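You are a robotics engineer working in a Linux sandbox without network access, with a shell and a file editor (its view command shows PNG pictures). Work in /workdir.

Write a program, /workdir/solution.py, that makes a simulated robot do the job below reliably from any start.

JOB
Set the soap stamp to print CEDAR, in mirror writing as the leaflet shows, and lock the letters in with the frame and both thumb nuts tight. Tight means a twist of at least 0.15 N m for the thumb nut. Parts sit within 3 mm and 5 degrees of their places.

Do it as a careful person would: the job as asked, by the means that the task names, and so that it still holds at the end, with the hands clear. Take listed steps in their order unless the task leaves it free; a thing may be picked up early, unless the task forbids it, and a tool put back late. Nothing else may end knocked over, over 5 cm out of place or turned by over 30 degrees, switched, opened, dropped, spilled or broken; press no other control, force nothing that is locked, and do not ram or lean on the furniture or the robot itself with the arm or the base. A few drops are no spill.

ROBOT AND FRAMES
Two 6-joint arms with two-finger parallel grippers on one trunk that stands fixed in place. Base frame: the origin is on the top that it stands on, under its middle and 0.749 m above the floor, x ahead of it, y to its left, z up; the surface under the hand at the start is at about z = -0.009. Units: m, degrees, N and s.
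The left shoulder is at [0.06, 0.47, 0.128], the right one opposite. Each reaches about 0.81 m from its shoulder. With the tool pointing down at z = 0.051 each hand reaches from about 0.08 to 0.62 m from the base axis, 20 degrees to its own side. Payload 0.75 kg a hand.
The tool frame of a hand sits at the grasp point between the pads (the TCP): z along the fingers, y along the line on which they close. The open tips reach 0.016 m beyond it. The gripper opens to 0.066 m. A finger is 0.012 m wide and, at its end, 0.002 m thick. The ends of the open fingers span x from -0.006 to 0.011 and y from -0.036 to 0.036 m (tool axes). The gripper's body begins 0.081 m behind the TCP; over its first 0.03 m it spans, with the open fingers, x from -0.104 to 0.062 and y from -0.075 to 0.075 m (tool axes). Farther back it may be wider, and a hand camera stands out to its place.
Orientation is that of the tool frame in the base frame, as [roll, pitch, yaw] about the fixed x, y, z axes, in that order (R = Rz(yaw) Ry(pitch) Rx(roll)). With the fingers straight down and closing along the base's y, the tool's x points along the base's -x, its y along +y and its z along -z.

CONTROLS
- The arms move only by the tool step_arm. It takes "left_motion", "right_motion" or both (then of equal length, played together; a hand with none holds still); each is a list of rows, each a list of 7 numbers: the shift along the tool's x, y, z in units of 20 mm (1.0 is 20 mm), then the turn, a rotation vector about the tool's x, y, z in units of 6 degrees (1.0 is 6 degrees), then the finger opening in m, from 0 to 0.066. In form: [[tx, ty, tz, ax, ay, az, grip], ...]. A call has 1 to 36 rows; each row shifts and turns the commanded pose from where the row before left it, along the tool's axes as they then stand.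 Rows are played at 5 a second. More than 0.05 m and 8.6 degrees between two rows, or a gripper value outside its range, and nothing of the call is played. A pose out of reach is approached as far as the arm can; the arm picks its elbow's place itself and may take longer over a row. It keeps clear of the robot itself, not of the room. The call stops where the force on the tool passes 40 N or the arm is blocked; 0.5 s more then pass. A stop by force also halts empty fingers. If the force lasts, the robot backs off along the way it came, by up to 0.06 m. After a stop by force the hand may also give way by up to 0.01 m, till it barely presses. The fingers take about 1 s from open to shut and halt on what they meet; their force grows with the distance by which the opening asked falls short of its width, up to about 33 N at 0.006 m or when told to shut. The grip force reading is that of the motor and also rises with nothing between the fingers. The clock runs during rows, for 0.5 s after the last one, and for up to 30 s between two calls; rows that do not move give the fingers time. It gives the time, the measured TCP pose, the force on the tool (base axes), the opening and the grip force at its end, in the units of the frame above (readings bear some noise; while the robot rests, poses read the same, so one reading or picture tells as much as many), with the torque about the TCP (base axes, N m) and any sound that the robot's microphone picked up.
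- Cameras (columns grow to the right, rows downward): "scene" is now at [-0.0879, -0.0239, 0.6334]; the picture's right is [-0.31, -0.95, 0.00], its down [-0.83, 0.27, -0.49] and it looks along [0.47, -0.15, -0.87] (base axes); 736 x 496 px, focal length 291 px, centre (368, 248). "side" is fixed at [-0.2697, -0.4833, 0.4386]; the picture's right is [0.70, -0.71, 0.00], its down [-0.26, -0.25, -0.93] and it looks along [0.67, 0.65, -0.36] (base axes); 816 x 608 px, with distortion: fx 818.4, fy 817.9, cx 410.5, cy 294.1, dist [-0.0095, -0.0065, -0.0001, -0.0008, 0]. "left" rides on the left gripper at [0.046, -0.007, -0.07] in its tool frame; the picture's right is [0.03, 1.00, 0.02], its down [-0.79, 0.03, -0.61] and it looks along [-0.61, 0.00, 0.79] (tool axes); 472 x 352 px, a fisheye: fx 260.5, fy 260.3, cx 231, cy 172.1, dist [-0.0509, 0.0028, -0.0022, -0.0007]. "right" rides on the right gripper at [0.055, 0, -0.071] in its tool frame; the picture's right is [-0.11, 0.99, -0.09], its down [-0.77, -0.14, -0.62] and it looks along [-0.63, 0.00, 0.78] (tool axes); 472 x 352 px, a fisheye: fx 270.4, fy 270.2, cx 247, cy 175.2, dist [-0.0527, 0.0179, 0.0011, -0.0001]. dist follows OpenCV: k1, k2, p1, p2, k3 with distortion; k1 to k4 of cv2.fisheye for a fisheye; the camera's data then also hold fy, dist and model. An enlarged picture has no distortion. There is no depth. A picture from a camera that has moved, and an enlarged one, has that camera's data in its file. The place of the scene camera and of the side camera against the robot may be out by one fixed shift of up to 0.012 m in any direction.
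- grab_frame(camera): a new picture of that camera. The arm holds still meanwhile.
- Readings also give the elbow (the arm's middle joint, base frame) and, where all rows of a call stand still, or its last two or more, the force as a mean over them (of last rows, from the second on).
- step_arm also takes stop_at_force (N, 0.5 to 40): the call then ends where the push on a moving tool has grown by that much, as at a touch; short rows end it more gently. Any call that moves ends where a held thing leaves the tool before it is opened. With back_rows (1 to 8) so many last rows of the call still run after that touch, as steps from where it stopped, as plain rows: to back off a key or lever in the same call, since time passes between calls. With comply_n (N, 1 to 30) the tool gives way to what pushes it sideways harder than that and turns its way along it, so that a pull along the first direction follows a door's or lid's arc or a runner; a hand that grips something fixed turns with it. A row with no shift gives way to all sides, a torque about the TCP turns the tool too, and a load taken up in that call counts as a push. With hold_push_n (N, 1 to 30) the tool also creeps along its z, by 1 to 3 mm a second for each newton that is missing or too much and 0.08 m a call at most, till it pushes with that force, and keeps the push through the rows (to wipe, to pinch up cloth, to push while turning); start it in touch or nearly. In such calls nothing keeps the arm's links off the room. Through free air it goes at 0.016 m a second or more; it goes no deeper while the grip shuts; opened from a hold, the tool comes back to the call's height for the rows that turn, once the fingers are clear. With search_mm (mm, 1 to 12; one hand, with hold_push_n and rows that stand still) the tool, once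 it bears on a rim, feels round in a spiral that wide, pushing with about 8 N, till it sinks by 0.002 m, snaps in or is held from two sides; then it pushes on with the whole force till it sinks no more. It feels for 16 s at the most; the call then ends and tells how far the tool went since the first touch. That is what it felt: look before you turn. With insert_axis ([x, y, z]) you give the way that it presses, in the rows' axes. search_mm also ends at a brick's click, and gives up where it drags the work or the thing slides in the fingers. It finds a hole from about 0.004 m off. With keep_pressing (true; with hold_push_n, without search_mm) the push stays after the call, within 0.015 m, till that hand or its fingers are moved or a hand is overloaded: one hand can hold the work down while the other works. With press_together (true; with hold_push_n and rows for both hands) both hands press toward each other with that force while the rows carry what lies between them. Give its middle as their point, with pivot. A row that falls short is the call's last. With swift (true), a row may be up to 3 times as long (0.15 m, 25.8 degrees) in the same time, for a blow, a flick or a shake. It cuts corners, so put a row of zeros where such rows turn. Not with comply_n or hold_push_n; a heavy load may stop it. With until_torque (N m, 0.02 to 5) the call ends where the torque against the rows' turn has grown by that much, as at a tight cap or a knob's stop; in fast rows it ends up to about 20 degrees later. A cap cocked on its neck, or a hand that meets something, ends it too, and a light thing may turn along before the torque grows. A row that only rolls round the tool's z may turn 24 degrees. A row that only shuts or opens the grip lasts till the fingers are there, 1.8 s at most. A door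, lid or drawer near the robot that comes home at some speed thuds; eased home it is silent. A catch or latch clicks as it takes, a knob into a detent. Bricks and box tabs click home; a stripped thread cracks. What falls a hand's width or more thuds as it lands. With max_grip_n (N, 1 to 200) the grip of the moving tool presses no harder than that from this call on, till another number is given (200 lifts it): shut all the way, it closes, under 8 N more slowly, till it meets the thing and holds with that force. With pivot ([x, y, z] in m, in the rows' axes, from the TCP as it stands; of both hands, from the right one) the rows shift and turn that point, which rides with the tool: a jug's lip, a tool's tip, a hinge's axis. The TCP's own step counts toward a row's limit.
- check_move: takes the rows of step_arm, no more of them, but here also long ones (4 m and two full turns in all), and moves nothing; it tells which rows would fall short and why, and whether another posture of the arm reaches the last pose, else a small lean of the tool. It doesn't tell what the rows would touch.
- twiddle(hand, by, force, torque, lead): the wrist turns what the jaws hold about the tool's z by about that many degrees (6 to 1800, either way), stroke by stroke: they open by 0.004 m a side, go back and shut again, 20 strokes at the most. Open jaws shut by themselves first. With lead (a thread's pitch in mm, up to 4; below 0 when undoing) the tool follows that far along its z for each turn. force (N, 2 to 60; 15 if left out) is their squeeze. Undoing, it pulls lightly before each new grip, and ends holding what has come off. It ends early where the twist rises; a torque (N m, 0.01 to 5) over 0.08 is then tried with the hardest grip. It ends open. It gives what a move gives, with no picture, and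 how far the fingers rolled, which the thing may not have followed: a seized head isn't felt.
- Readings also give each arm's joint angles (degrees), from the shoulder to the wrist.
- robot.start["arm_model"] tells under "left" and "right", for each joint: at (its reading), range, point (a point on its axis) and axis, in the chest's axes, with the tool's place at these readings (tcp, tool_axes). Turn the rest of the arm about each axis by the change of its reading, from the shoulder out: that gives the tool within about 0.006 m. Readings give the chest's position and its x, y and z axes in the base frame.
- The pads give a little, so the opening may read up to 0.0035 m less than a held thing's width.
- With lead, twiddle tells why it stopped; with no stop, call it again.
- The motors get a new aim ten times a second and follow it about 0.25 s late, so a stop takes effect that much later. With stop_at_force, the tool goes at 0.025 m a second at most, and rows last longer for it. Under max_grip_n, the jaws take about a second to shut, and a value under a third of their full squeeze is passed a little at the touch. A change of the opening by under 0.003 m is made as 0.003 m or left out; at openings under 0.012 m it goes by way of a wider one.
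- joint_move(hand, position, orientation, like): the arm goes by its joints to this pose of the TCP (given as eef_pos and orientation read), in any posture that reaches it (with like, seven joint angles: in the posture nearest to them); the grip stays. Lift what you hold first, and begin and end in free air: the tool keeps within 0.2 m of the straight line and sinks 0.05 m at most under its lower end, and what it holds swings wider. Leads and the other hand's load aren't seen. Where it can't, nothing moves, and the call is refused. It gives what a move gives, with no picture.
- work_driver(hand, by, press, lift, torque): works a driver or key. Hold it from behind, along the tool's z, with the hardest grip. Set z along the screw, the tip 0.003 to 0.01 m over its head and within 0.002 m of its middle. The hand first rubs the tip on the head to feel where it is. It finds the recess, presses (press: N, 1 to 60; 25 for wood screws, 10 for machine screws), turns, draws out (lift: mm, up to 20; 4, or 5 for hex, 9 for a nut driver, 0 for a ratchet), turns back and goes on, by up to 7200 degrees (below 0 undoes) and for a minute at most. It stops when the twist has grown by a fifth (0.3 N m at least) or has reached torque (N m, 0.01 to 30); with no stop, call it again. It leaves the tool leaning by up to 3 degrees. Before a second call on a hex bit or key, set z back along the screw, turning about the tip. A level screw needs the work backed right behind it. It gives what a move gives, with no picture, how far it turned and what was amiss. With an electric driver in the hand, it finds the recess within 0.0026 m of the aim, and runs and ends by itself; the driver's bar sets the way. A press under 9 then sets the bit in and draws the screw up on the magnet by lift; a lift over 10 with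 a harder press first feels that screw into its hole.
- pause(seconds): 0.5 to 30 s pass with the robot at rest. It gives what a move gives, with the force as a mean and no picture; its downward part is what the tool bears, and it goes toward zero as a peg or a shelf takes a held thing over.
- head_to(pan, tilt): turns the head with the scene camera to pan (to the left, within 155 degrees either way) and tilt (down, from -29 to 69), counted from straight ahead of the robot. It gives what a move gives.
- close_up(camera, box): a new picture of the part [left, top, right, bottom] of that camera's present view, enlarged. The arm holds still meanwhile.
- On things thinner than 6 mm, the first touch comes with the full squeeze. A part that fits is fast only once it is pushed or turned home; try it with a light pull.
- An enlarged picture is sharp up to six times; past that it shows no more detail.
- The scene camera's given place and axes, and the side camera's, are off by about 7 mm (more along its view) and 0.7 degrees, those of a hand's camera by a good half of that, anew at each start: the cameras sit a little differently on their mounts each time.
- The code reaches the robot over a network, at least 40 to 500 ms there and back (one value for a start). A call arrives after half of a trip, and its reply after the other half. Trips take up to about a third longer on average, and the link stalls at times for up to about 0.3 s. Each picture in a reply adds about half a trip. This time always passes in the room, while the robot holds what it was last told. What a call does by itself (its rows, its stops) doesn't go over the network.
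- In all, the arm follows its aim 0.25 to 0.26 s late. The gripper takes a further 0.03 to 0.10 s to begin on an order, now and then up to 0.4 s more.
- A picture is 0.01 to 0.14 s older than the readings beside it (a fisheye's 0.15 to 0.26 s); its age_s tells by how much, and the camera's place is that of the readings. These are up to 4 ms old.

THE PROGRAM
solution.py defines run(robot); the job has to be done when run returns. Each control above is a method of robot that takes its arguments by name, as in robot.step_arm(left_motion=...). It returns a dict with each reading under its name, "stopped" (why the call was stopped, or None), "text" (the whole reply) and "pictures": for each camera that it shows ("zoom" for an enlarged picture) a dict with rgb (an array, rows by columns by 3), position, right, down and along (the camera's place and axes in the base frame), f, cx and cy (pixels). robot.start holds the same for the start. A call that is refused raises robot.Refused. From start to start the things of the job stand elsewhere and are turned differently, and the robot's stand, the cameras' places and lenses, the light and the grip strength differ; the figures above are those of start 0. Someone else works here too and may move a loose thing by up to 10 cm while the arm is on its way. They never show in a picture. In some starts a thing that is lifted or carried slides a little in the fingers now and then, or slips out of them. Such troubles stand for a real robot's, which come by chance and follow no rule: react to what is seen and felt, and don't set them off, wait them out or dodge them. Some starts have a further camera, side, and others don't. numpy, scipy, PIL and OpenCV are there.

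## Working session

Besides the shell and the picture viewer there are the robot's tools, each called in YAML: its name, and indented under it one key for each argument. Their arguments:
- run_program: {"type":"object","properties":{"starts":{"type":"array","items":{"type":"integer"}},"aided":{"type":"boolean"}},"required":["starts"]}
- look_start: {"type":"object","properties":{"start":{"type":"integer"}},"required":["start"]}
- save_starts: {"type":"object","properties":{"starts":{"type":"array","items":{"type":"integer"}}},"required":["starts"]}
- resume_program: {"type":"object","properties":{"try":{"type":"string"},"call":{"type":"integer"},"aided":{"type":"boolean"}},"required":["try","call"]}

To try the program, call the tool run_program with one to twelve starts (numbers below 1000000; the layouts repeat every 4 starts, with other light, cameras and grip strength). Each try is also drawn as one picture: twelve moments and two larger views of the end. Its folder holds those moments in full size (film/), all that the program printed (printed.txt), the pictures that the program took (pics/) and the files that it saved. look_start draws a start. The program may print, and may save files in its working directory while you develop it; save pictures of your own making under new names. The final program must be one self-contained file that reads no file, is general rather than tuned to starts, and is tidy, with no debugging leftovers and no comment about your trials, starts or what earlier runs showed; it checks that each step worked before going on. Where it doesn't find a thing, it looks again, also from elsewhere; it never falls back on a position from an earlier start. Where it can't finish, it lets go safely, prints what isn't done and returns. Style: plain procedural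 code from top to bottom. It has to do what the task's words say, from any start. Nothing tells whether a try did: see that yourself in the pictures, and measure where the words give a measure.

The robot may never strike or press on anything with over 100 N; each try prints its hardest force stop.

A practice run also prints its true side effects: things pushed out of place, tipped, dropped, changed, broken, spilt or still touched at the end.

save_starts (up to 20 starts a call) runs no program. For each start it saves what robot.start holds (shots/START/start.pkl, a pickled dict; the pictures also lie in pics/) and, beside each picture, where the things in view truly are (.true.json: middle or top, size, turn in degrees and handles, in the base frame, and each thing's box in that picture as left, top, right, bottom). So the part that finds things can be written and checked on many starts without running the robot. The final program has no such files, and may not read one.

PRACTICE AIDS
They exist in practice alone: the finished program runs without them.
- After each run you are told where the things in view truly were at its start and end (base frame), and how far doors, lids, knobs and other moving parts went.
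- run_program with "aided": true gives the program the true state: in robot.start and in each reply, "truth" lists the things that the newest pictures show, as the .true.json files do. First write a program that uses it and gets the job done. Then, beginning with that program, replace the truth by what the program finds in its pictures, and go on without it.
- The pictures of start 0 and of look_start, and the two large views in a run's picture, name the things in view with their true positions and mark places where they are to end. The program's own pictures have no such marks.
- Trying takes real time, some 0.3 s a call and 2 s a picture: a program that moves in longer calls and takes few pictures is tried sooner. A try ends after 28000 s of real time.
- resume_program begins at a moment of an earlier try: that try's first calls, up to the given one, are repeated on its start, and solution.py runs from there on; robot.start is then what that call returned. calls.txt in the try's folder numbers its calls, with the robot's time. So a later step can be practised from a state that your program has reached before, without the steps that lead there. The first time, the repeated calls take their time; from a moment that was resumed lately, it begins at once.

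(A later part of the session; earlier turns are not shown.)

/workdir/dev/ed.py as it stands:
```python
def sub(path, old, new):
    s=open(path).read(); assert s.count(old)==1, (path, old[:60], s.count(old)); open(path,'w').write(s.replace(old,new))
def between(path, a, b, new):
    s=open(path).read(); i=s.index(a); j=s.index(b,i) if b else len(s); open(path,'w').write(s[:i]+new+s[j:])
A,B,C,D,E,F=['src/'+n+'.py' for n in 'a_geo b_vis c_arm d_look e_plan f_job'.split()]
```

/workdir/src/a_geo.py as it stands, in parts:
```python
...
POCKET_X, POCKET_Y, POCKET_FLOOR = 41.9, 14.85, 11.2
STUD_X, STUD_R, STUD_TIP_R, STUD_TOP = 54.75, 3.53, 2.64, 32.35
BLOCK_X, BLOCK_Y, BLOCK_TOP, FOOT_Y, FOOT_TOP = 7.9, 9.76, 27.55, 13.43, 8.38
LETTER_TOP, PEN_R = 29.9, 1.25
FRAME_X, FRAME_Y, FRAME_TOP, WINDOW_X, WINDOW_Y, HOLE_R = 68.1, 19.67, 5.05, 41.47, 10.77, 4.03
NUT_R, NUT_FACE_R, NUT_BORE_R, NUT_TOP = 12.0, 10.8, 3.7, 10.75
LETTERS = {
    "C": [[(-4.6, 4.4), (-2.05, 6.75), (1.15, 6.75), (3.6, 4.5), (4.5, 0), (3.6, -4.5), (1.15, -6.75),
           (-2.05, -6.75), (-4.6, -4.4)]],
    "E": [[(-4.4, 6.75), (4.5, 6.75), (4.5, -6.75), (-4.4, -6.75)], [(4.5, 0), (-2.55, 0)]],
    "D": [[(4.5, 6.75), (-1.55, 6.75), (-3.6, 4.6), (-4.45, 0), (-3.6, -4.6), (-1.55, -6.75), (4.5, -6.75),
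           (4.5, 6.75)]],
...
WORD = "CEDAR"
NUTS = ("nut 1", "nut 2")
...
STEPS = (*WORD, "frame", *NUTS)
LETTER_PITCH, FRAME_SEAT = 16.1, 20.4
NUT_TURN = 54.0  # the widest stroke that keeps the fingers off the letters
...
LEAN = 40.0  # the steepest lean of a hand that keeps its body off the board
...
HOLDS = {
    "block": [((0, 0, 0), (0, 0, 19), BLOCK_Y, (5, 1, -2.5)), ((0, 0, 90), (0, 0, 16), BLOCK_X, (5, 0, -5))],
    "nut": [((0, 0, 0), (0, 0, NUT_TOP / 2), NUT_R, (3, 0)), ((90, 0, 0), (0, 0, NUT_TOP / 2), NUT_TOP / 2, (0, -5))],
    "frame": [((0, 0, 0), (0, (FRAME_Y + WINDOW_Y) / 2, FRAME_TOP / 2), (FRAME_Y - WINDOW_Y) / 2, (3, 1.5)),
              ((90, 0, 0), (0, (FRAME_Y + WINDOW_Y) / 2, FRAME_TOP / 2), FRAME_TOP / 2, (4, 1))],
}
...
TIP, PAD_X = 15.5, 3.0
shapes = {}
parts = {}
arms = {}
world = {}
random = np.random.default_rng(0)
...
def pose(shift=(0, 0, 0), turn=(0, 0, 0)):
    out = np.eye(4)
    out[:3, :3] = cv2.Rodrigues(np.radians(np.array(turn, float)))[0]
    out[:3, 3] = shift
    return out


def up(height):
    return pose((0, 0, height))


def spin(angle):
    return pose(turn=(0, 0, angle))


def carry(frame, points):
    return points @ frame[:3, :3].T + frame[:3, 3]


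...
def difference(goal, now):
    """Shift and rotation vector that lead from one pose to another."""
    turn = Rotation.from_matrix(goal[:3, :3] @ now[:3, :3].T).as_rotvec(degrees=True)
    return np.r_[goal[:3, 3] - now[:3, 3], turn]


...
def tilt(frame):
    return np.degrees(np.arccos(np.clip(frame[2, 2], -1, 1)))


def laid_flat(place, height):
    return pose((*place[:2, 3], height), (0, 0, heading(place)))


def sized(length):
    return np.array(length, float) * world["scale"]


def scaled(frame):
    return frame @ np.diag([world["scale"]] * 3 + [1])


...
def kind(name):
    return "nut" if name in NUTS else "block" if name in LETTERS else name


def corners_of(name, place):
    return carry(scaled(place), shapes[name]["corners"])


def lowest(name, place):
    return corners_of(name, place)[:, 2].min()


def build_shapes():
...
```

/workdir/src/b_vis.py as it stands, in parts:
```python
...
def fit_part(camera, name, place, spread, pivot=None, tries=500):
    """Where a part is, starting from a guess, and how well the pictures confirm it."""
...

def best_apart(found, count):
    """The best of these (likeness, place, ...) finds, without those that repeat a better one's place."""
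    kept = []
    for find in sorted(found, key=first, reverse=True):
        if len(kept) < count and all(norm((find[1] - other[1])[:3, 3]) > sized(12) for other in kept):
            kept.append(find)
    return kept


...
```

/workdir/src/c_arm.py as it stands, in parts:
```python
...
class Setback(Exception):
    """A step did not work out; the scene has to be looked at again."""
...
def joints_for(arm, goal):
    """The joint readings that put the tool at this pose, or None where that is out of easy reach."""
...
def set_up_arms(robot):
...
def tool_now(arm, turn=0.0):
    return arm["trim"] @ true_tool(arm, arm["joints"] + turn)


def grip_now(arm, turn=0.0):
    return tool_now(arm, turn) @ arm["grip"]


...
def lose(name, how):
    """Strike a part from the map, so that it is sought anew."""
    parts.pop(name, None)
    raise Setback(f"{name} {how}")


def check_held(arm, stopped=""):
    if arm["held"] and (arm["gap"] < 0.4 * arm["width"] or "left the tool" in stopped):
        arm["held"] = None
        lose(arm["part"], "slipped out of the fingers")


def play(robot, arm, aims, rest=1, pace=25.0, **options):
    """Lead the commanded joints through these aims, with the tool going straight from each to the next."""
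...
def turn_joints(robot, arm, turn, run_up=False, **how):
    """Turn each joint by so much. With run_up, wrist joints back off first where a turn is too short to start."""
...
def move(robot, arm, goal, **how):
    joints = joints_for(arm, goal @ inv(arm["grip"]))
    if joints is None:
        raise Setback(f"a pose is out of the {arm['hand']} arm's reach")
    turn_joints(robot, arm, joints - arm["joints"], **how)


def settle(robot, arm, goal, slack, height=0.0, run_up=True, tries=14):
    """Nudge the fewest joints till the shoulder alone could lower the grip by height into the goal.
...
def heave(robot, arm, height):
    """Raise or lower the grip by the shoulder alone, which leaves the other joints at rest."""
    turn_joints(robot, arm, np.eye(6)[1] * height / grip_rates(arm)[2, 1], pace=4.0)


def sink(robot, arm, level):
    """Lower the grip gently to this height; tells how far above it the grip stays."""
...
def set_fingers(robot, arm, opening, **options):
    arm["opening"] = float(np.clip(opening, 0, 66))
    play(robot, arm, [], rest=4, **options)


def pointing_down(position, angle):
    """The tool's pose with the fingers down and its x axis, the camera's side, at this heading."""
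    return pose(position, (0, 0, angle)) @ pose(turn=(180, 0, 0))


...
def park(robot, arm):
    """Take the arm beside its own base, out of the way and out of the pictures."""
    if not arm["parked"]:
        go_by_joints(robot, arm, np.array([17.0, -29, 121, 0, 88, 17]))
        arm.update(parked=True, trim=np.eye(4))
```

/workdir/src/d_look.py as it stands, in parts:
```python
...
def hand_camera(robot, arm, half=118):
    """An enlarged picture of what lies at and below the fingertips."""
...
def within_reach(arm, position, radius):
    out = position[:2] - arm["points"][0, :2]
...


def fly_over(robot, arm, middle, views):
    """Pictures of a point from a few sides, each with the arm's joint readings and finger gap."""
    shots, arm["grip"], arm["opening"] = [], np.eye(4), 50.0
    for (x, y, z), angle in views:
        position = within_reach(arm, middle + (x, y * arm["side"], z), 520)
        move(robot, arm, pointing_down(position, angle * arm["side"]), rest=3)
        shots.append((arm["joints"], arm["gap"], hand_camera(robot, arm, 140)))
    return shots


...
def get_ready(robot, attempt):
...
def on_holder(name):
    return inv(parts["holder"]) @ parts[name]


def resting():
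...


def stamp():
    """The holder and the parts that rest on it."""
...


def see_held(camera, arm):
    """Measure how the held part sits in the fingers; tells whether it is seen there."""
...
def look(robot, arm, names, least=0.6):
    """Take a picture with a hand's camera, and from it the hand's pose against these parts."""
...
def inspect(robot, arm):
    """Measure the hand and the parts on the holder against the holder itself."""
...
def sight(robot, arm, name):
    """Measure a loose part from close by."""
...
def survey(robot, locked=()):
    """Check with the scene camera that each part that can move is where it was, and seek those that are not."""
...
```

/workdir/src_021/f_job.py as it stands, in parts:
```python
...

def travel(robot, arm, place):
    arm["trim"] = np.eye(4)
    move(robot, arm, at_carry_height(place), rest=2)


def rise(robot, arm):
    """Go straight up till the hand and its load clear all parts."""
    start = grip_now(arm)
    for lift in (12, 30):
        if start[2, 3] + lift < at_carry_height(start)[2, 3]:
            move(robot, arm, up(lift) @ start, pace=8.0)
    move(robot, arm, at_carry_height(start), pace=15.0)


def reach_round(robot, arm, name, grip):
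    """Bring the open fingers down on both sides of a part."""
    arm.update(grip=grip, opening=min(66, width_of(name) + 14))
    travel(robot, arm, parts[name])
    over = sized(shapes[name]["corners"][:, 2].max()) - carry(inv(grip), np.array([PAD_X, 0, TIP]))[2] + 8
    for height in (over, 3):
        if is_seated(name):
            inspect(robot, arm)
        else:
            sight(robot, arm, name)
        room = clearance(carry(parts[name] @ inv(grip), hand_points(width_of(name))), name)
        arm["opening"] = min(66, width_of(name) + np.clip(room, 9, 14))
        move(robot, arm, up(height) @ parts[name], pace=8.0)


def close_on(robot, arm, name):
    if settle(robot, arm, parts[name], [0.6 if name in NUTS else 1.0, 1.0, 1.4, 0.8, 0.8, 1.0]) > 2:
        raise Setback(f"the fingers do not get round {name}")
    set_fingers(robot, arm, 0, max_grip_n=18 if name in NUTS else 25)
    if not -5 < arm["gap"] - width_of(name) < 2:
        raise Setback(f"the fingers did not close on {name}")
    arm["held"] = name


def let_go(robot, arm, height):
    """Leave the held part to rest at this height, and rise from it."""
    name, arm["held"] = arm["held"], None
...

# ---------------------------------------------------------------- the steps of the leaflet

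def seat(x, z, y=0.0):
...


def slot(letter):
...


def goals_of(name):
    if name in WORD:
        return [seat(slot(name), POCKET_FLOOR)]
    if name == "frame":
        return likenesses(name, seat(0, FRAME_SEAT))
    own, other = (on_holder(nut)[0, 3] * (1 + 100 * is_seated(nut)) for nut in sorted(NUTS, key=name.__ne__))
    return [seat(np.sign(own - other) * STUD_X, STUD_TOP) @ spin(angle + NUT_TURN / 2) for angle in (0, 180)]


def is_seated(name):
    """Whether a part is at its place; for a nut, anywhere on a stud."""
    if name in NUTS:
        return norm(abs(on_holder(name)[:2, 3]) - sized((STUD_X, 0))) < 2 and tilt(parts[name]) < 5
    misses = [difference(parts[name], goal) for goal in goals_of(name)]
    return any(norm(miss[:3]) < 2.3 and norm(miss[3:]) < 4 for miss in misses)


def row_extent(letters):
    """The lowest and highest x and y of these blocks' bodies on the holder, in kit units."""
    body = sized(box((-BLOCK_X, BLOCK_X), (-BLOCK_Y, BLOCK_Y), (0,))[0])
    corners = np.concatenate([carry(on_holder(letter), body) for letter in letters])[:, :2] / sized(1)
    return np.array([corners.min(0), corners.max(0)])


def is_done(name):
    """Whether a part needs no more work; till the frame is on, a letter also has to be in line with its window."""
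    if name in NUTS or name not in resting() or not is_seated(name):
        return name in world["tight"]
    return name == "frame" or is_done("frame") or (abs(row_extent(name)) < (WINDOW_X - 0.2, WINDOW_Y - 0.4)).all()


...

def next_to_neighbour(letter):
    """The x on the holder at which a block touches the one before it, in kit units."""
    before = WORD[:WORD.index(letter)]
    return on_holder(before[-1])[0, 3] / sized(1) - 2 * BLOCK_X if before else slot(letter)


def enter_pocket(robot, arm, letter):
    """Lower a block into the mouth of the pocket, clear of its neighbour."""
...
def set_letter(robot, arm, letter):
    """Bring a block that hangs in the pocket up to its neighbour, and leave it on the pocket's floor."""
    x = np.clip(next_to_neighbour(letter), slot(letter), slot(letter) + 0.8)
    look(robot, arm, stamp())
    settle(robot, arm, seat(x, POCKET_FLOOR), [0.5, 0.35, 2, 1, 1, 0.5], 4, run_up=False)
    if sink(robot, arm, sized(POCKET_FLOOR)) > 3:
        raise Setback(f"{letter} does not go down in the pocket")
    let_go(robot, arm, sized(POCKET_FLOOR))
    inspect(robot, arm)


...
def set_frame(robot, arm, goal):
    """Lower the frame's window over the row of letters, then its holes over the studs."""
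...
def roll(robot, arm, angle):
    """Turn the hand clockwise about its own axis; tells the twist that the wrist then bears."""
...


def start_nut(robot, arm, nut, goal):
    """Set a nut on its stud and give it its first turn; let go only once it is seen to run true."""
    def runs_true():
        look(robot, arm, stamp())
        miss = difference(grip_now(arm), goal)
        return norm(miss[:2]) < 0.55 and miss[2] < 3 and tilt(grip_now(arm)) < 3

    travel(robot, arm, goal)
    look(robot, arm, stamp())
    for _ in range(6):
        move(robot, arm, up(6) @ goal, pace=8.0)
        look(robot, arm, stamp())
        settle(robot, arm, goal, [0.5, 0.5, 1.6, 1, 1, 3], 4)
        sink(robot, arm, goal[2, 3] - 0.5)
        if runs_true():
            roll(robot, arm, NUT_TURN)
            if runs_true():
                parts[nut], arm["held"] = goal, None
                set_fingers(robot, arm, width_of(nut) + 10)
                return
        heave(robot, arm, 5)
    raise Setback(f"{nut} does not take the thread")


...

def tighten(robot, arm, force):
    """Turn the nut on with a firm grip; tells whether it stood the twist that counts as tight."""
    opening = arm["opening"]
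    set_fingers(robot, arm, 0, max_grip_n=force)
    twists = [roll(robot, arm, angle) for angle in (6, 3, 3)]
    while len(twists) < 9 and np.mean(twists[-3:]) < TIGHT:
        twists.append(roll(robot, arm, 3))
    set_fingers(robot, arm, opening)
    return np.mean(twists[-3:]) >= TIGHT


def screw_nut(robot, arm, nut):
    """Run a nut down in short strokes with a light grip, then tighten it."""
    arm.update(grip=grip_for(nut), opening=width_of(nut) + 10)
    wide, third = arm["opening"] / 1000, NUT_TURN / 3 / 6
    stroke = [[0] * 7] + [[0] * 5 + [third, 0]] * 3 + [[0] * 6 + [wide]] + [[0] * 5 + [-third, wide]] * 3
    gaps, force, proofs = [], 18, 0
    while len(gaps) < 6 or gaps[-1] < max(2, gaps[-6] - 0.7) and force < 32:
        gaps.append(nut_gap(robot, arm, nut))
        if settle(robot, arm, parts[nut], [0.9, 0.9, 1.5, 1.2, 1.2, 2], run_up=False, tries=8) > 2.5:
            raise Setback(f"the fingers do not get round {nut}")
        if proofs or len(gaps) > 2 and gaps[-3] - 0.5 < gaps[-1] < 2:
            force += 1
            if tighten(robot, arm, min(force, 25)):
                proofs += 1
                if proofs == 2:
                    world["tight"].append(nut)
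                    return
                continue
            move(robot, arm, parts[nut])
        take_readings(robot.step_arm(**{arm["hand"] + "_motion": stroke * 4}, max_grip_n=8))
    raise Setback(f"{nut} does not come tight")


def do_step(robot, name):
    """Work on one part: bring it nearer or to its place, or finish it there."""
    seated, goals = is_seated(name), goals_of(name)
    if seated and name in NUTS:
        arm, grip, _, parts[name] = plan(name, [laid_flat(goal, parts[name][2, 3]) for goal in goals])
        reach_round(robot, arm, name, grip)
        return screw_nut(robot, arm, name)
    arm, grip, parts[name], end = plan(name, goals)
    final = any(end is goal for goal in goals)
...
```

```bash
cd /workdir && cat > src/e_plan.py <<'E'


# ---------------------------------------------------------------- choosing a hand and a hold
# A hold is a dict with a part, its grip (its pose in the tool's frame) and its width between the pads.

def hand_points(gap):
    """Points on the fingers and, with a margin, on the gripper's body and the camera, in the tool's frame."""
    points = [(x, side * y, TIP - back) for side in (1, -1) for back in (0, 5, 10, 16, 24, 33, 43)
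              for x in np.linspace(-1.5 - 0.36 * back, 8.3 + 0.2 * back, 4)
              for y in gap / 2 + np.linspace(0.1 * back, 1.5 + 0.45 * back, 3)]
    points += itertools.product(np.linspace(-104, 62, 12), np.linspace(-75, 75, 11), [-77])
    points += itertools.product((45, 75), (-25, -8, 8, 25), [-66])
    return np.array(points)


def distance(points, name, place):
    """How far these points stay from a part; below zero inside it."""
    local = carry(inv(scaled(place)), points)
    return sized(min((local @ solid[:, :3].T + solid[:, 3]).max(1).min() for solid in shapes[name]["solids"]))


def clearance(points, besides):
    return min(distance(points, name, parts[name]) for name in resting() if name != besides)


def at_carry_height(name, place):
    return up(sized(POCKET_FLOOR + LETTER_TOP) + 10 - lowest(name, place)) @ place


def effort(arm, hold, place):
    """How awkward it is to hold a part so at this place; infinite where it cannot be done."""
    name, tool = hold["part"], place @ inv(hold["grip"])
    lean = 180 - tilt(tool)
    if lean > LEAN + 1:
        return np.inf
    points = carry(tool, hand_points(hold["width"] + 9))
    if points[:, 2].min() < min(0, lowest(name, place)) - 0.3:
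        return np.inf
    high = joints_for(arm, at_carry_height(name, place) @ inv(hold["grip"]))
    if high is None or high[2] < 31 or abs(high[5]) > 167 - NUT_TURN * (name in NUTS) or joints_for(arm, tool) is None:
        return np.inf
    room = min(clearance(points, name), world["far edge"] + 30 - points[:, 0].max())
    return (max(0, 70 - high[2]) / 20 + max(0, 6 - room) ** 2 / 8 + 2 * max(0, -room) + lean / 10
            + abs(high[5]) / 300 - 0.3 * tool[0, 0])


def easiest(arm, hold, places):
    return min([(effort(arm, hold, place), place) for place in places], key=first)


def likenesses(name, place):
    """The poses in which a part is as good as in this one."""
    return [place @ spin(a) for a in range(0, 360, {"block": 360, "frame": 180, "nut": 20}[kind(name)])]


def usual_hold(name, lean=0, flip=0):
    """The hold from above with which a part is put in its place."""
    half, height = {"block": (BLOCK_Y, sized(BLOCK_TOP) - 9.5), "nut": (NUT_R, sized(NUT_TOP) - 7.5),
                    "frame": (FRAME_Y, max(-1, 1.5 - max(0, parts[name][2, 3])))}[kind(name)]
    grip = pose((1 if name in NUTS else PAD_X, 0, TIP), (0, lean, 0)) @ inv(pointing_down((0, 0, height), flip))
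    return {"part": name, "grip": grip, "width": 2 * sized(half)}


def other_holds(name):
    """Holds from all sides, each with a cost for being shallow."""
    holds = []
    for (turn, point, half, depths), flip, angle in itertools.product(HOLDS[kind(name)], (0, 180), range(5, 360, 10)):
        for rank, depth in enumerate(depths):
            grip = pose((PAD_X, 0, TIP - depth), (0, angle, 0)) @ spin(flip) @ pose(turn=turn) @ pose(-sized(point))
            if distance(hand_points(2 * sized(half)), name, grip) > -1:
                holds.append((1.5 * rank, {"part": name, "grip": grip, "width": 2 * sized(half)}))
    return holds


def free_spots(name, near):
    """Poses on the board with room for this part and the fingers; near tells how handy a point is."""
    places = world["first places"]
    if name == "frame":
        return likenesses(name, places[name])
    points = np.concatenate([corners_of(each, places[each])[:, :2] for each in places])
    outline = ConvexHull(points).equations
    spots = [np.array([x, y, 0]) for x, y in itertools.product(*map(np.arange, points.min(0), points.max(0), (10, 10)))
             if (outline @ (x, y, 1) < 0).all()
             and (abs(carry(inv(places["frame"]), np.array([x, y, 0]))[:2]) > sized((FRAME_X + 20, FRAME_Y + 35))).any()]
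    rated = [(-near(spot) - 20 * max(0, sized(NUT_R) + 22 - clearance(spot + [[0, 0, 6]], name)), pose(spot))
             for spot in spots]
    return [spot @ spin(angle) for _, spot in best_apart(rated, 4, 35) for angle in range(0, 360, 30)]


def overreach(arm, hold, point):
    """Roughly how far a point lies beyond the arm's easy reach with this hold."""
    return norm(point[:2] - arm["points"][0, :2]) - 520 - 200 * min(0.4, norm(hold["grip"][2, :2]))


def stance(hold):
    """The cost and pose of the best way to leave a held part at the origin: so near to upright that it drops
    upright, or else on a side."""
    name, options = hold["part"], []
    rests, slack = [(0, (0, 0, 0)), (0, (180, 0, 0))], 55
    if name in LETTERS:
        rests[1:] = [(8, (0, 90, 0)), (8, (0, -90, 0)), (9, (100, 0, 0)), (9, (-100, 0, 0))]
        slack = 20 + 12 * abs(hold["grip"][1, 0])
    for cost, turn in rests:
        tool = pose(turn=turn) @ inv(hold["grip"])
        excess, axis = max(0, 180 - tilt(tool) - LEAN), np.cross(tool[:3, 2], (0, 0, -1))
        place = pose(turn=excess * axis / (norm(axis) + 1e-9)) @ pose(turn=turn)
        options.append((cost + excess / 8 + max(0, excess - slack), up(-lowest(name, place)) @ place))
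    return min(options, key=first)


def spot_aside(arm, hold):
    """The cost and pose of the handiest free spot for a held part; on its side, it must be easy to stand up."""
    name, (cost, lie) = hold["part"], stance(hold)
    spots = free_spots(name, lambda at: norm(at - parts["holder"][:3, 3]) / 2 + max(0, 90 + overreach(arm, hold, at)))
    options = sorted([(cost + effort(arm, hold, spot @ lie), spot @ lie) for spot in spots], key=first)
    if name in LETTERS and tilt(lie) > 45:
        raising = [each for shallow, each in other_holds(name) if not shallow and stance(each)[0] < 5]
        options = [(cost + min(20, *[effort(arm, each, spot) for each in raising]), spot) for cost, spot in options]
    return min(options, key=first)


def ways_aside(name):
    """Ways to bring a part to a free spot, upright if that can be done in one go."""
    takes = []
    for arm, (cost, hold) in itertools.product(arms.values(), [(-1, usual_hold(name))] + other_holds(name)):
        taking, start = easiest(arm, hold, likenesses(name, parts[name]))
        takes.append((cost + taking + 1.5 * random.random(), arm, hold, start))
    ways = []
    for taking, arm, hold, start in sorted(takes, key=lambda take: take[0] + stance(take[2])[0])[:6]:
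        leaving, spot = spot_aside(arm, hold)
        ways.append((taking + leaving, arm, hold, start, spot))
    return ways


def ways_to(name, goals):
    """Ways to bring a part to one of these goals, or to a free spot from which a second hold does; none where
    it is hemmed in."""
    legs = []
    for arm, flip, lean in itertools.product(arms.values(), (0, 180)[:1 + (name in LETTERS)], (0, 12, -12, 24, -24)):
        hold = usual_hold(name, lean, flip)
        (taking, start), (leaving, goal) = easiest(arm, hold, likenesses(name, parts[name])), easiest(arm, hold, goals)
        legs.append((taking, leaving + (np.inf if name in NUTS and lean else abs(lean) / 15), arm, hold, start, goal))
    ways = [(taking + leaving, *way) for taking, leaving, *way in legs if taking < 7]
    _, leaving, taker, last_hold, _, _ = min(legs, key=lambda leg: leg[1])
    for taking, _, giver, hold, start, _ in sorted(legs, key=first):
        if taking < 7 and taking + leaving + 5 < min(map(first, ways)):
            spots = free_spots(name, lambda at: max(overreach(giver, hold, at), overreach(taker, last_hold, at)))
            ways += [(taking + leaving + 2 + effort(giver, hold, spot)
                      + easiest(taker, last_hold, likenesses(name, spot)[::3])[0], giver, hold, start, spot)
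                     for spot in spots]
    return [way for way in ways if way[0] < np.inf]


def plan(name, goals):
    """The arm, hold, start and end of the easiest next move of a part towards these goals, or else aside."""
    cost, *way = min(goals and ways_to(name, goals) or ways_aside(name), key=first)
    if cost == np.inf:
        lose(name, "is out of both hands' reach")
    return way


def plan_in_place(name, places):
    """The arm, hold and pose with which a part is best worked on where it is."""
    holds = [usual_hold(name, lean, flip) for lean in ((0,) if name in NUTS else (0, 12, -12)) for flip in (0, 180)]
    cost, place, arm, hold = min([(*easiest(arm, hold, places), arm, hold)
                                  for arm in arms.values() for hold in holds], key=first)
    if cost == np.inf:
        raise Setback(f"{name} is out of both hands' reach")
    return arm, hold, place
E
python - <<'EOF'
exec(open('/workdir/dev/ed.py').read())
sub(B,'def best_apart(found, count):','def best_apart(found, count, apart=12):')
sub(B,'> sized(12) for other in kept','> sized(apart) for other in kept')
sub(D,'''    shots, arm["grip"], arm["opening"] = [], np.eye(4), 50.0
''','''    arm.update(part="finger", grip=np.eye(4), opening=50.0)
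    shots = []
''')
between(F,'def travel(','# ---------------------------------------------------------------- the steps','''def travel(robot, arm, place):
    arm["trim"] = np.eye(4)
    move(robot, arm, max(place, at_carry_height(arm["part"], place), key=lambda each: each[2, 3]), rest=2)


def rise(robot, arm):
    """Go straight up till the hand and its load clear all parts."""
    start = grip_now(arm)
    needed = at_carry_height(arm["part"], start)[2, 3] - start[2, 3]
    for lift in (12, 30, needed):
        if 6 < lift <= needed:
            move(robot, arm, up(lift) @ start, pace=8.0 if lift <= 30 else 15.0)


def reach_round(robot, arm, hold):
    """Bring the open fingers along their length to both sides of a part."""
    def short_by(length):
        return parts[name] @ inv(grip) @ up(-length) @ grip

    name, grip, width = hold["part"], hold["grip"], hold["width"]
    arm.update(hold, opening=min(66, width + 14))
    over = TIP - corners_of(name, grip)[:, 2].min() + 8
    travel(robot, arm, short_by(over + 20))
    for length in (over, 3):
        if is_seated(name):
            inspect(robot, arm)
        else:
            sight(robot, arm, name)
        arm["opening"] = min(66, width + np.clip(clearance(carry(parts[name] @ inv(grip), hand_points(width)), name), 9, 14))
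        move(robot, arm, short_by(length), pace=8.0)
        settle(robot, arm, short_by(length), [3, 3, 6, 2, 2, 2], run_up=False, tries=3)


def close_on(robot, arm):
    name = arm["part"]
    if settle(robot, arm, parts[name], [0.6 if name in NUTS else 1.0, 1.0, 1.4, 0.8, 0.8, 1.0], tries=10) > 3:
        raise Setback(f"the fingers do not get round {name}")
    set_fingers(robot, arm, 0, max_grip_n=18 if name in NUTS else 25)
    if not -5 < arm["gap"] - arm["width"] < 2:
        lose(name, "did not come between the fingers as it should")
    arm["held"] = name


def let_go(robot, arm, height):
    """Leave the held part to rest at this height, and rise from it."""
    parts[arm["part"]], arm["held"] = laid_flat(grip_now(arm), height), None
    set_fingers(robot, arm, arm["gap"] + 10)
    rise(robot, arm)


def put_down(robot, arm, spot):
    """Leave the held part on a free spot; the next survey finds how it has come to rest."""
    travel(robot, arm, spot)
    planned = arm["grip"]
    see_held(hand_camera(robot, arm), arm)
    if 180 - tilt(spot @ inv(arm["grip"])) > LEAN + 2:
        floor, spot = lowest(arm["part"], spot), spot @ inv(planned) @ arm["grip"]
        spot = up(floor - lowest(arm["part"], spot)) @ spot
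    move(robot, arm, up(9) @ spot, pace=8.0)
    settle(robot, arm, up(9) @ spot, [4, 4, 4, 1.5, 1.5, 3], run_up=False, tries=3)
    sink(robot, arm, spot[2, 3] - 1.5)
    let_go(robot, arm, 0)
    del parts[arm["part"]]


def withdraw(robot, arm):
    if not arm["parked"] and "part" in arm:
        if not arm["held"] and arm["opening"] == 0:
            set_fingers(robot, arm, arm["gap"] + 10)
        rise(robot, arm)
        here = tool_now(arm)[:3, 3]
        joints = joints_for(arm, pose(within_reach(arm, here + (0, 0, 50), 480) - here) @ tool_now(arm))
        turn_joints(robot, arm, -8 * np.eye(6)[1] if joints is None else joints - arm["joints"])
    park(robot, arm)
    check_held(arm)


''')
between(F,'def goals_of(','def row_extent(','''def goals_of(name):
    if name in LETTERS:
        return [seat(slot(name), POCKET_FLOOR) if name in WORD else world["first places"][name]]
    if name == "frame":
        return likenesses(name, seat(0, FRAME_SEAT))
    own, other = (on_holder(nut)[0, 3] * (1 + 100 * is_seated(nut)) for nut in sorted(NUTS, key=name.__ne__))
    return [seat(np.sign(own - other) * STUD_X, STUD_TOP) @ spin(angle + NUT_TURN / 2) for angle in (0, 180)]


def is_seated(name, slack=2.3):
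    """Whether a part is at its place, within so many mm; for a nut, anywhere on a stud."""
    if name not in resting():
        return False
    if name in NUTS:
        return norm(abs(on_holder(name)[:2, 3]) - sized((STUD_X, 0))) < 0.7 * slack and tilt(parts[name]) < 2 * slack
    misses = [difference(parts[name], goal) for goal in goals_of(name)]
    return any(norm(miss[:3]) < slack and norm(miss[3:]) < 1.75 * slack for miss in misses)


''')
between(F,'def is_done(','def next_to_neighbour(','''def locked():
    """The parts that can no longer leave their places."""
    names = [*WORD] if is_seated("frame") else []
    return [*WORD, "frame", *world["tight"]] if "frame" in parts and any(map(is_seated, NUTS)) else names


def is_done(name):
    """Whether a part needs no more work; till the frame is on, a letter also has to be in line with its window."""
    if name in locked() or name in NUTS:
        return name in locked()
    if name in WORD:
        return is_seated(name) and (abs(row_extent(name)) < (WINDOW_X - 0.2, WINDOW_Y - 0.4)).all()
    return is_seated(name) if name == "frame" else name not in world["first places"] or is_seated(name, 10)


''')
sub(F,'sized(POCKET_FLOOR)) > 3:','sized(POCKET_FLOOR)) > 5:')
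between(F,'def start_nut(','def tighten(','''def holds_fast(robot, arm):
    """Pull lightly at the held nut; where it stays on its stud, let go of it and tell so."""
    look(robot, arm, ["holder", "frame"], 0.5)
    start, aim, droop = grip_now(arm), arm["aim"], arm["droop"]
    for _ in range(3):
        if grip_now(arm)[2, 3] < start[2, 3] + 4.5:
            heave(robot, arm, start[2, 3] + 6 - grip_now(arm)[2, 3])
    arm["droop"] = droop
    look(robot, arm, ["holder", "frame"], 0.5)
    if grip_now(arm)[2, 3] > start[2, 3] + 2.5:
        return False
    play(robot, arm, [(aim + arm["aim"]) / 2])
    parts[arm["part"]], arm["held"] = laid_flat(start, start[2, 3]), None
    set_fingers(robot, arm, arm["width"] + 10)
    return True


def start_nut(robot, arm, goal):
    """Set the held nut on its stud and give it its first turn, till it has taken the thread."""
    travel(robot, arm, goal)
    inspect(robot, arm)
    for attempt in range(7):
        move(robot, arm, up(8) @ goal, pace=8.0)
        look(robot, arm, ["holder", "frame"])
        aim = goal @ spin(144 * attempt) @ pose((0.6 * (attempt > 1), 0, 0)) @ spin(-144 * attempt)
        try:
            settle(robot, arm, aim, [0.5, 0.5, 1.6, 1, 1, 3], 5, tries=10)
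            sink(robot, arm, goal[2, 3] - 0.5)
            roll(robot, arm, NUT_TURN)
            if holds_fast(robot, arm):
                return
        except Setback:
            arm["held"] = None  # it may hang on the thread, and must not be carried off with the stamp
            raise
    raise Setback(f"{arm['part']} does not take the thread")


def nut_gap(robot, arm, nut, goal):
    """Measure how high a nut stands above the frame."""
    camera = look(robot, arm, ["holder", "frame"])
    for height, tries in ((1, 500), (4, 3000)):
        place, confirmed = fit_part(camera, nut, laid_flat(goal, parts[nut][2, 3]), [0.4, 0.4, height, 0, 0, 0],
                                    tries=tries)
        if confirmed > 0.6 and norm((place - goal)[:2, 3]) < 1.5:
            parts[nut] = place
            return place[2, 3] - sized(FRAME_SEAT + FRAME_TOP)
    lose(nut, "is not seen on its stud")


''')
between(F,'def screw_nut(','    wide, third','''def screw_nut(robot, arm, hold, goal):
    """Run a nut down in short strokes with a light grip, then tighten it."""
    nut = hold["part"]
    arm.update(hold, opening=hold["width"] + 10)
''')
sub(F,'gaps.append(nut_gap(robot, arm, nut))','gaps.append(nut_gap(robot, arm, nut, goal))')
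between(F,'def do_step(',None,'''def finish_in_place(robot, name):
    """Go on with a nut that is on its stud, or straighten a block that is in the pocket."""
    if name in NUTS:
        arm, hold, parts[name] = plan_in_place(name, [laid_flat(goal, parts[name][2, 3]) for goal in goals_of(name)])
        goal = parts[name]
        reach_round(robot, arm, hold)
        screw_nut(robot, arm, hold, goal)
    else:
        arm, hold, _ = plan_in_place(name, [parts[name]])
        reach_round(robot, arm, hold)
        close_on(robot, arm)
        heave(robot, arm, 3)
        set_letter(robot, arm, name)


def bring(robot, name, goals):
    """Take a part to its place, or as far on its way as one hold allows; with no goals, to a free spot."""
    arm, hold, parts[name], end = plan(name, goals)
    final = name in STEPS and any(end is goal for goal in goals)
    if final and name == "frame":
        arm.update(hold, opening=60)
        travel(robot, arm, end)
        inspect(robot, arm)
        if name not in stamp() and not all(map(is_done, WORD)):
            return
    reach_round(robot, arm, hold)
    on_stud = name in NUTS and is_seated(name, 8)
    close_on(robot, arm)
    if on_stud and holds_fast(robot, arm):
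        return
    rise(robot, arm)
    if not final:
        put_down(robot, arm, end)
    elif name in WORD:
        enter_pocket(robot, arm, name)
        set_letter(robot, arm, name)
    elif name == "frame":
        set_frame(robot, arm, end)
    else:
        start_nut(robot, arm, end)
        screw_nut(robot, arm, hold, end)


def do_step(robot, name):
    """Work on one part, once the later parts that are in its way have been taken off the holder."""
    near = name in WORD and is_seated(name, 6)
    later = [*WORD[WORD.index(name) + 1:], "frame"] if name in WORD else []
    in_way = [each for each in later if each in stamp() and not (near and is_seated(each, 6))]
    if in_way:
        bring(robot, max(in_way[::-1], key=lambda each: not is_seated(each, 6)), [])
    elif near or name in NUTS and is_seated(name):
        finish_in_place(robot, name)
    else:
        bring(robot, name, [] if name in LETTERS and tilt(parts[name]) > 5 else goals_of(name))


def clear_hands(robot):
    """Park both arms, after laying aside what they hold."""
    for arm in sorted(arms.values(), key=lambda arm: arm["parked"]):
        withdraw(robot, arm)
        if arm["held"]:
            try:
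                survey(robot, locked())
            finally:
                put_down(robot, arm, spot_aside(arm, arm)[1])
                withdraw(robot, arm)


def run(robot):
    build_shapes()
    set_up_arms(robot)
    world["tight"], steps, setbacks = [], list(STEPS), 0
    for attempt in range(50):
        try:
            clear_hands(robot)
            if "first places" not in world:
                get_ready(robot, attempt)
            survey(robot, locked())
            steps = [name for name in parts if name not in steps and tilt(parts[name]) > 20] + steps
            if all(map(is_done, steps)):
                print("The stamp is set to CEDAR, with the frame on and both nuts tight.")
                return
            do_step(robot, next(name for name in steps if not is_done(name)))
            setbacks = 0
        except (Setback, robot.Refused) as trouble:
            print("Setback:", trouble)
            setbacks += 1
            if setbacks == 8:
                break
    try:
        clear_hands(robot)
    except (Setback, robot.Refused) as trouble:
        print("Setback:", trouble)
    print("Not done:", ", ".join(name for name in steps if not is_done(name)) or "the last check")
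''')
EOF
grep -h LOWER runs/021_start*/log.txt | awk '{print $1,$3}' | tr '\n' ' '; grep -h "TWIST" runs/021_start1*/log.txt | tr '\n' ' '
```

```text
[263] False [268] False [280] True [286] True [253] True [259] True [315] True [320] True [221] True [225] True [243] True [248] True [262] True [268] True [419] TWIST 19 True [433] TWIST 20 True [544] TWIST 19 True [561] TWIST 20 True [434] TWIST 19 True [443] TWIST 20 True [571] TWIST 19 True [584] TWIST 20 True [570] TWIST 19 True [578] TWIST 20 True [901] TWIST 19 True [909] TWIST 20 True [339] TWIST 19 False [349] TWIST 20 True [362] TWIST 21 True [427] TWIST 19 True [436] TWIST 20 True [539] TWIST 19 True [546] TWIST 20 True [388] TWIST 19 True [395] TWIST 20 True [516] TWIST 19 True [525] TWIST 20 True 
```

```bash
cd /workdir && ls && wc -l src/*.py && cat dev/build.sh && cat dev/dbg.py
```

```text
dev
m.png
m2.png
pics
runs
shots
solution.py
src
src_021
start0
t1.py
  230 src/a_geo.py
  433 src/b_vis.py
  256 src/c_arm.py
  375 src/d_look.py
  169 src/e_plan.py
  387 src/f_job.py
 1850 total
#!/bin/bash
cd /workdir; cat src/*.py "$@" > solution.py


import time, pickle, os, sys, traceback
np.set_printoptions(precision=2, suppress=True, linewidth=200)
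DBG = {'n': 0, 't0': time.time(), 'joints': []}
def log(*a):
    with open('log.txt', 'a') as f: print(f"[{DBG['n']}]", *a, file=f)
def overlay(camera, names=None, z=1, extra=None):
    out = []
    for view in camera["views"]:
        im = cv2.resize(view["rgb"][..., ::-1], None, fx=z, fy=z, interpolation=cv2.INTER_CUBIC)
        one = dict(camera, views=[view])
        E = all_edges(one, parts if names is None else names)
        if extra is not None: E = np.r_[E, extra]
        P, _, off, cl = measure(one, E, 2)
        for u, g in zip(pixels(view, carry(inv(camera["pose"]), P)), (abs(off) < 1.2) & (cl > 0.2)):
            cv2.circle(im, tuple((((u + .5) * z - .5) * 16).astype(int)), 10, (0, 255, 0) if g else (0, 0, 255), -1, cv2.LINE_AA, 4)
        cv2.putText(im, str(DBG['n']), (5, 20), 0, 0.7, (0, 255, 255), 2)
        out.append(im)
    return out
class Proxy:
    def __init__(s, r): s.r = r; s.start = r.start; s.Refused = r.Refused
    def __getattr__(s, k):
        def f(**kw):
            DBG['n'] += 1; r = getattr(s.r, k)(**kw); DBG['last'] = r
            odd = [l for l in r['text'].split('\n') if not l.startswith(('time', 'left_', 'right_', 'chest', 'head', 'left joints', 'right joints', 'truth'))]
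            if k not in ('close_up', 'grab_frame') and (odd or r['stopped']): log(k, r['stopped'], odd)
            return r
        return f
def rel(T, B=None):
    d = difference(inv(parts['holder'] if B is None else B) @ T, np.eye(4))
    if abs(d[5]) > 90: d = difference(inv(parts['holder'] if B is None else B) @ T @ spin(180), np.eye(4))
    return d
def wrap(name, after):
    f = globals()[name]
    def g(*a, **k):
        n = DBG['n']
        try: r = f(*a, **k)
        except Setback as e:
            log(name, 'setback', e)
            if name in ('look', 'sight'): cv2.imwrite(f"v{DBG['n']:04d}.jpg", overlay(DBG['cam'], z=1.5)[0])
            raise
        try: after(r, DBG['n'] - n, *a, **k)
        except Exception as e: log('DEBUG ERROR', name, repr(e))
        return r
    globals()[name] = g
def _look(r, n, robot, arm, names, *a, **k):
    if arm['held']: parts[arm['held']] = grip_now(arm)
    cv2.imwrite(f"v{DBG['n']:04d}.jpg", overlay(r, z=1.5)[0])
    log('look', names[0], round(DBG['sup'], 2), 'trim', difference(tool_now(arm), true_tool(arm, arm['joints'])), *(['held', round(DBG['psup'], 2), rel(grip_now(arm))] if arm['held'] else []))
wrap('hand_camera', lambda r, n, *a, **k: DBG.update(cam=r))
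wrap('fit_camera', lambda r, n, *a, **k: DBG.update(sup=r))
wrap('fit_part', lambda r, n, *a, **k: DBG.update(psup=r[1]))
wrap('look', _look)
wrap('see_held', lambda r, n, cam, arm: log('   grip', r, rel(arm['grip'], DBG.get('grip', arm['grip']))))
wrap('refit', lambda r, n, cam, name, *a: log('   refit', name, round(DBG['psup'], 2), rel(parts[name])[[0, 1, 2, 5]]))
wrap('settle', lambda r, n, robot, arm, goal, *a, **k: log('settle', n, 'calls', round(r, 2), rel(grip_now(arm), goal)))
wrap('move', lambda r, n, robot, arm, goal, **k: log('move', rel(grip_now(arm), goal), 'droop', arm['droop']))
wrap('sink', lambda r, n, robot, arm, level: log('sink', n, round(r, 2), rel(grip_now(arm)), DBG['last'].get(arm['hand'] + '_contact_force')))
wrap('set_fingers', lambda r, n, robot, arm, o, **k: log('fingers', round(o, 1), 'gap', round(arm['gap'], 1), DBG['last'][arm['hand'] + '_grasp_force']))
wrap('plan', lambda r, n, name, *a, **k: (DBG.update(grip=r[1]), log('PLAN', name, r[0]['hand'], 'lean', round(180 - tilt(r[1])), 'from', r[2][:3, 3], round(heading(r[2] @ inv(r[1]))), 'to', r[3][:3, 3], round(heading(r[3] @ inv(r[1]))))))
def _sight(r, n, robot, arm, name):
    cv2.imwrite(f"v{DBG['n']:04d}.jpg", overlay(DBG['cam'], [name], z=1.5)[0]); log('sight', name, round(DBG['psup'], 2), difference(parts[name], np.eye(4)))
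wrap('sight', _sight)
wrap('roll', lambda r, n, robot, arm, angle: log('   roll', angle, r, round(arm['joints'][5] - arm['aim'][5], 2), round(arm['gap'], 1)))
wrap('tighten', lambda r, n, robot, arm, force: log('TWIST', force, r))
wrap('lower_frame', lambda r, n, robot, arm, goal, *a: log('LOWER', r, rel(grip_now(arm), goal), row_extent(WORD).ravel()))
wrap('find_again', lambda r, n, cam, name: log('FIND', name, r, difference(parts[name], np.eye(4))))
wrap('survey', lambda r, n, robot: checkpoint(str(DBG['n'])))
wrap('do_step', lambda r, n, robot, name: log('DONE', name, is_done(name), n))
wrap('clear_hands', lambda r, n, robot: None)
wrap('turn_joints', lambda r, n, robot, arm, turn, *a, **k: DBG['joints'].append((DBG['n'], arm['hand'], turn, arm['aim'], arm['joints'], arm['droop'])))
wrap('get_ready', lambda r, n, *a: log('ready', world['scale'], list(parts), time.time() - DBG['t0']))
wrap('nut_gap', lambda r, n, robot, arm, nut: log('NUT gap', round(r, 2), round(DBG['psup'], 2), rel(parts[nut])[:3], 'hand', rel(grip_now(arm), parts[nut])))
def checkpoint(tag):
    log('CHECKPOINT', tag, round(time.time() - DBG['t0'])); pickle.dump((parts, arms, world, DBG['n']), open(f'state_{tag}.pkl', 'wb')); pickle.dump(DBG['joints'], open('joints.pkl', 'wb'))
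def restore(path):
    p, a, w, DBG['n'] = pickle.load(open(path, 'rb')); build_shapes(); parts.update(p); arms.update(a); world.update(w)

_run = run
def run(robot):
    try: _run(Proxy(robot))
    finally:
        print('calls', DBG['n'], 'real', round(time.time() - DBG['t0']), 'cpu', round(time.process_time()))
```

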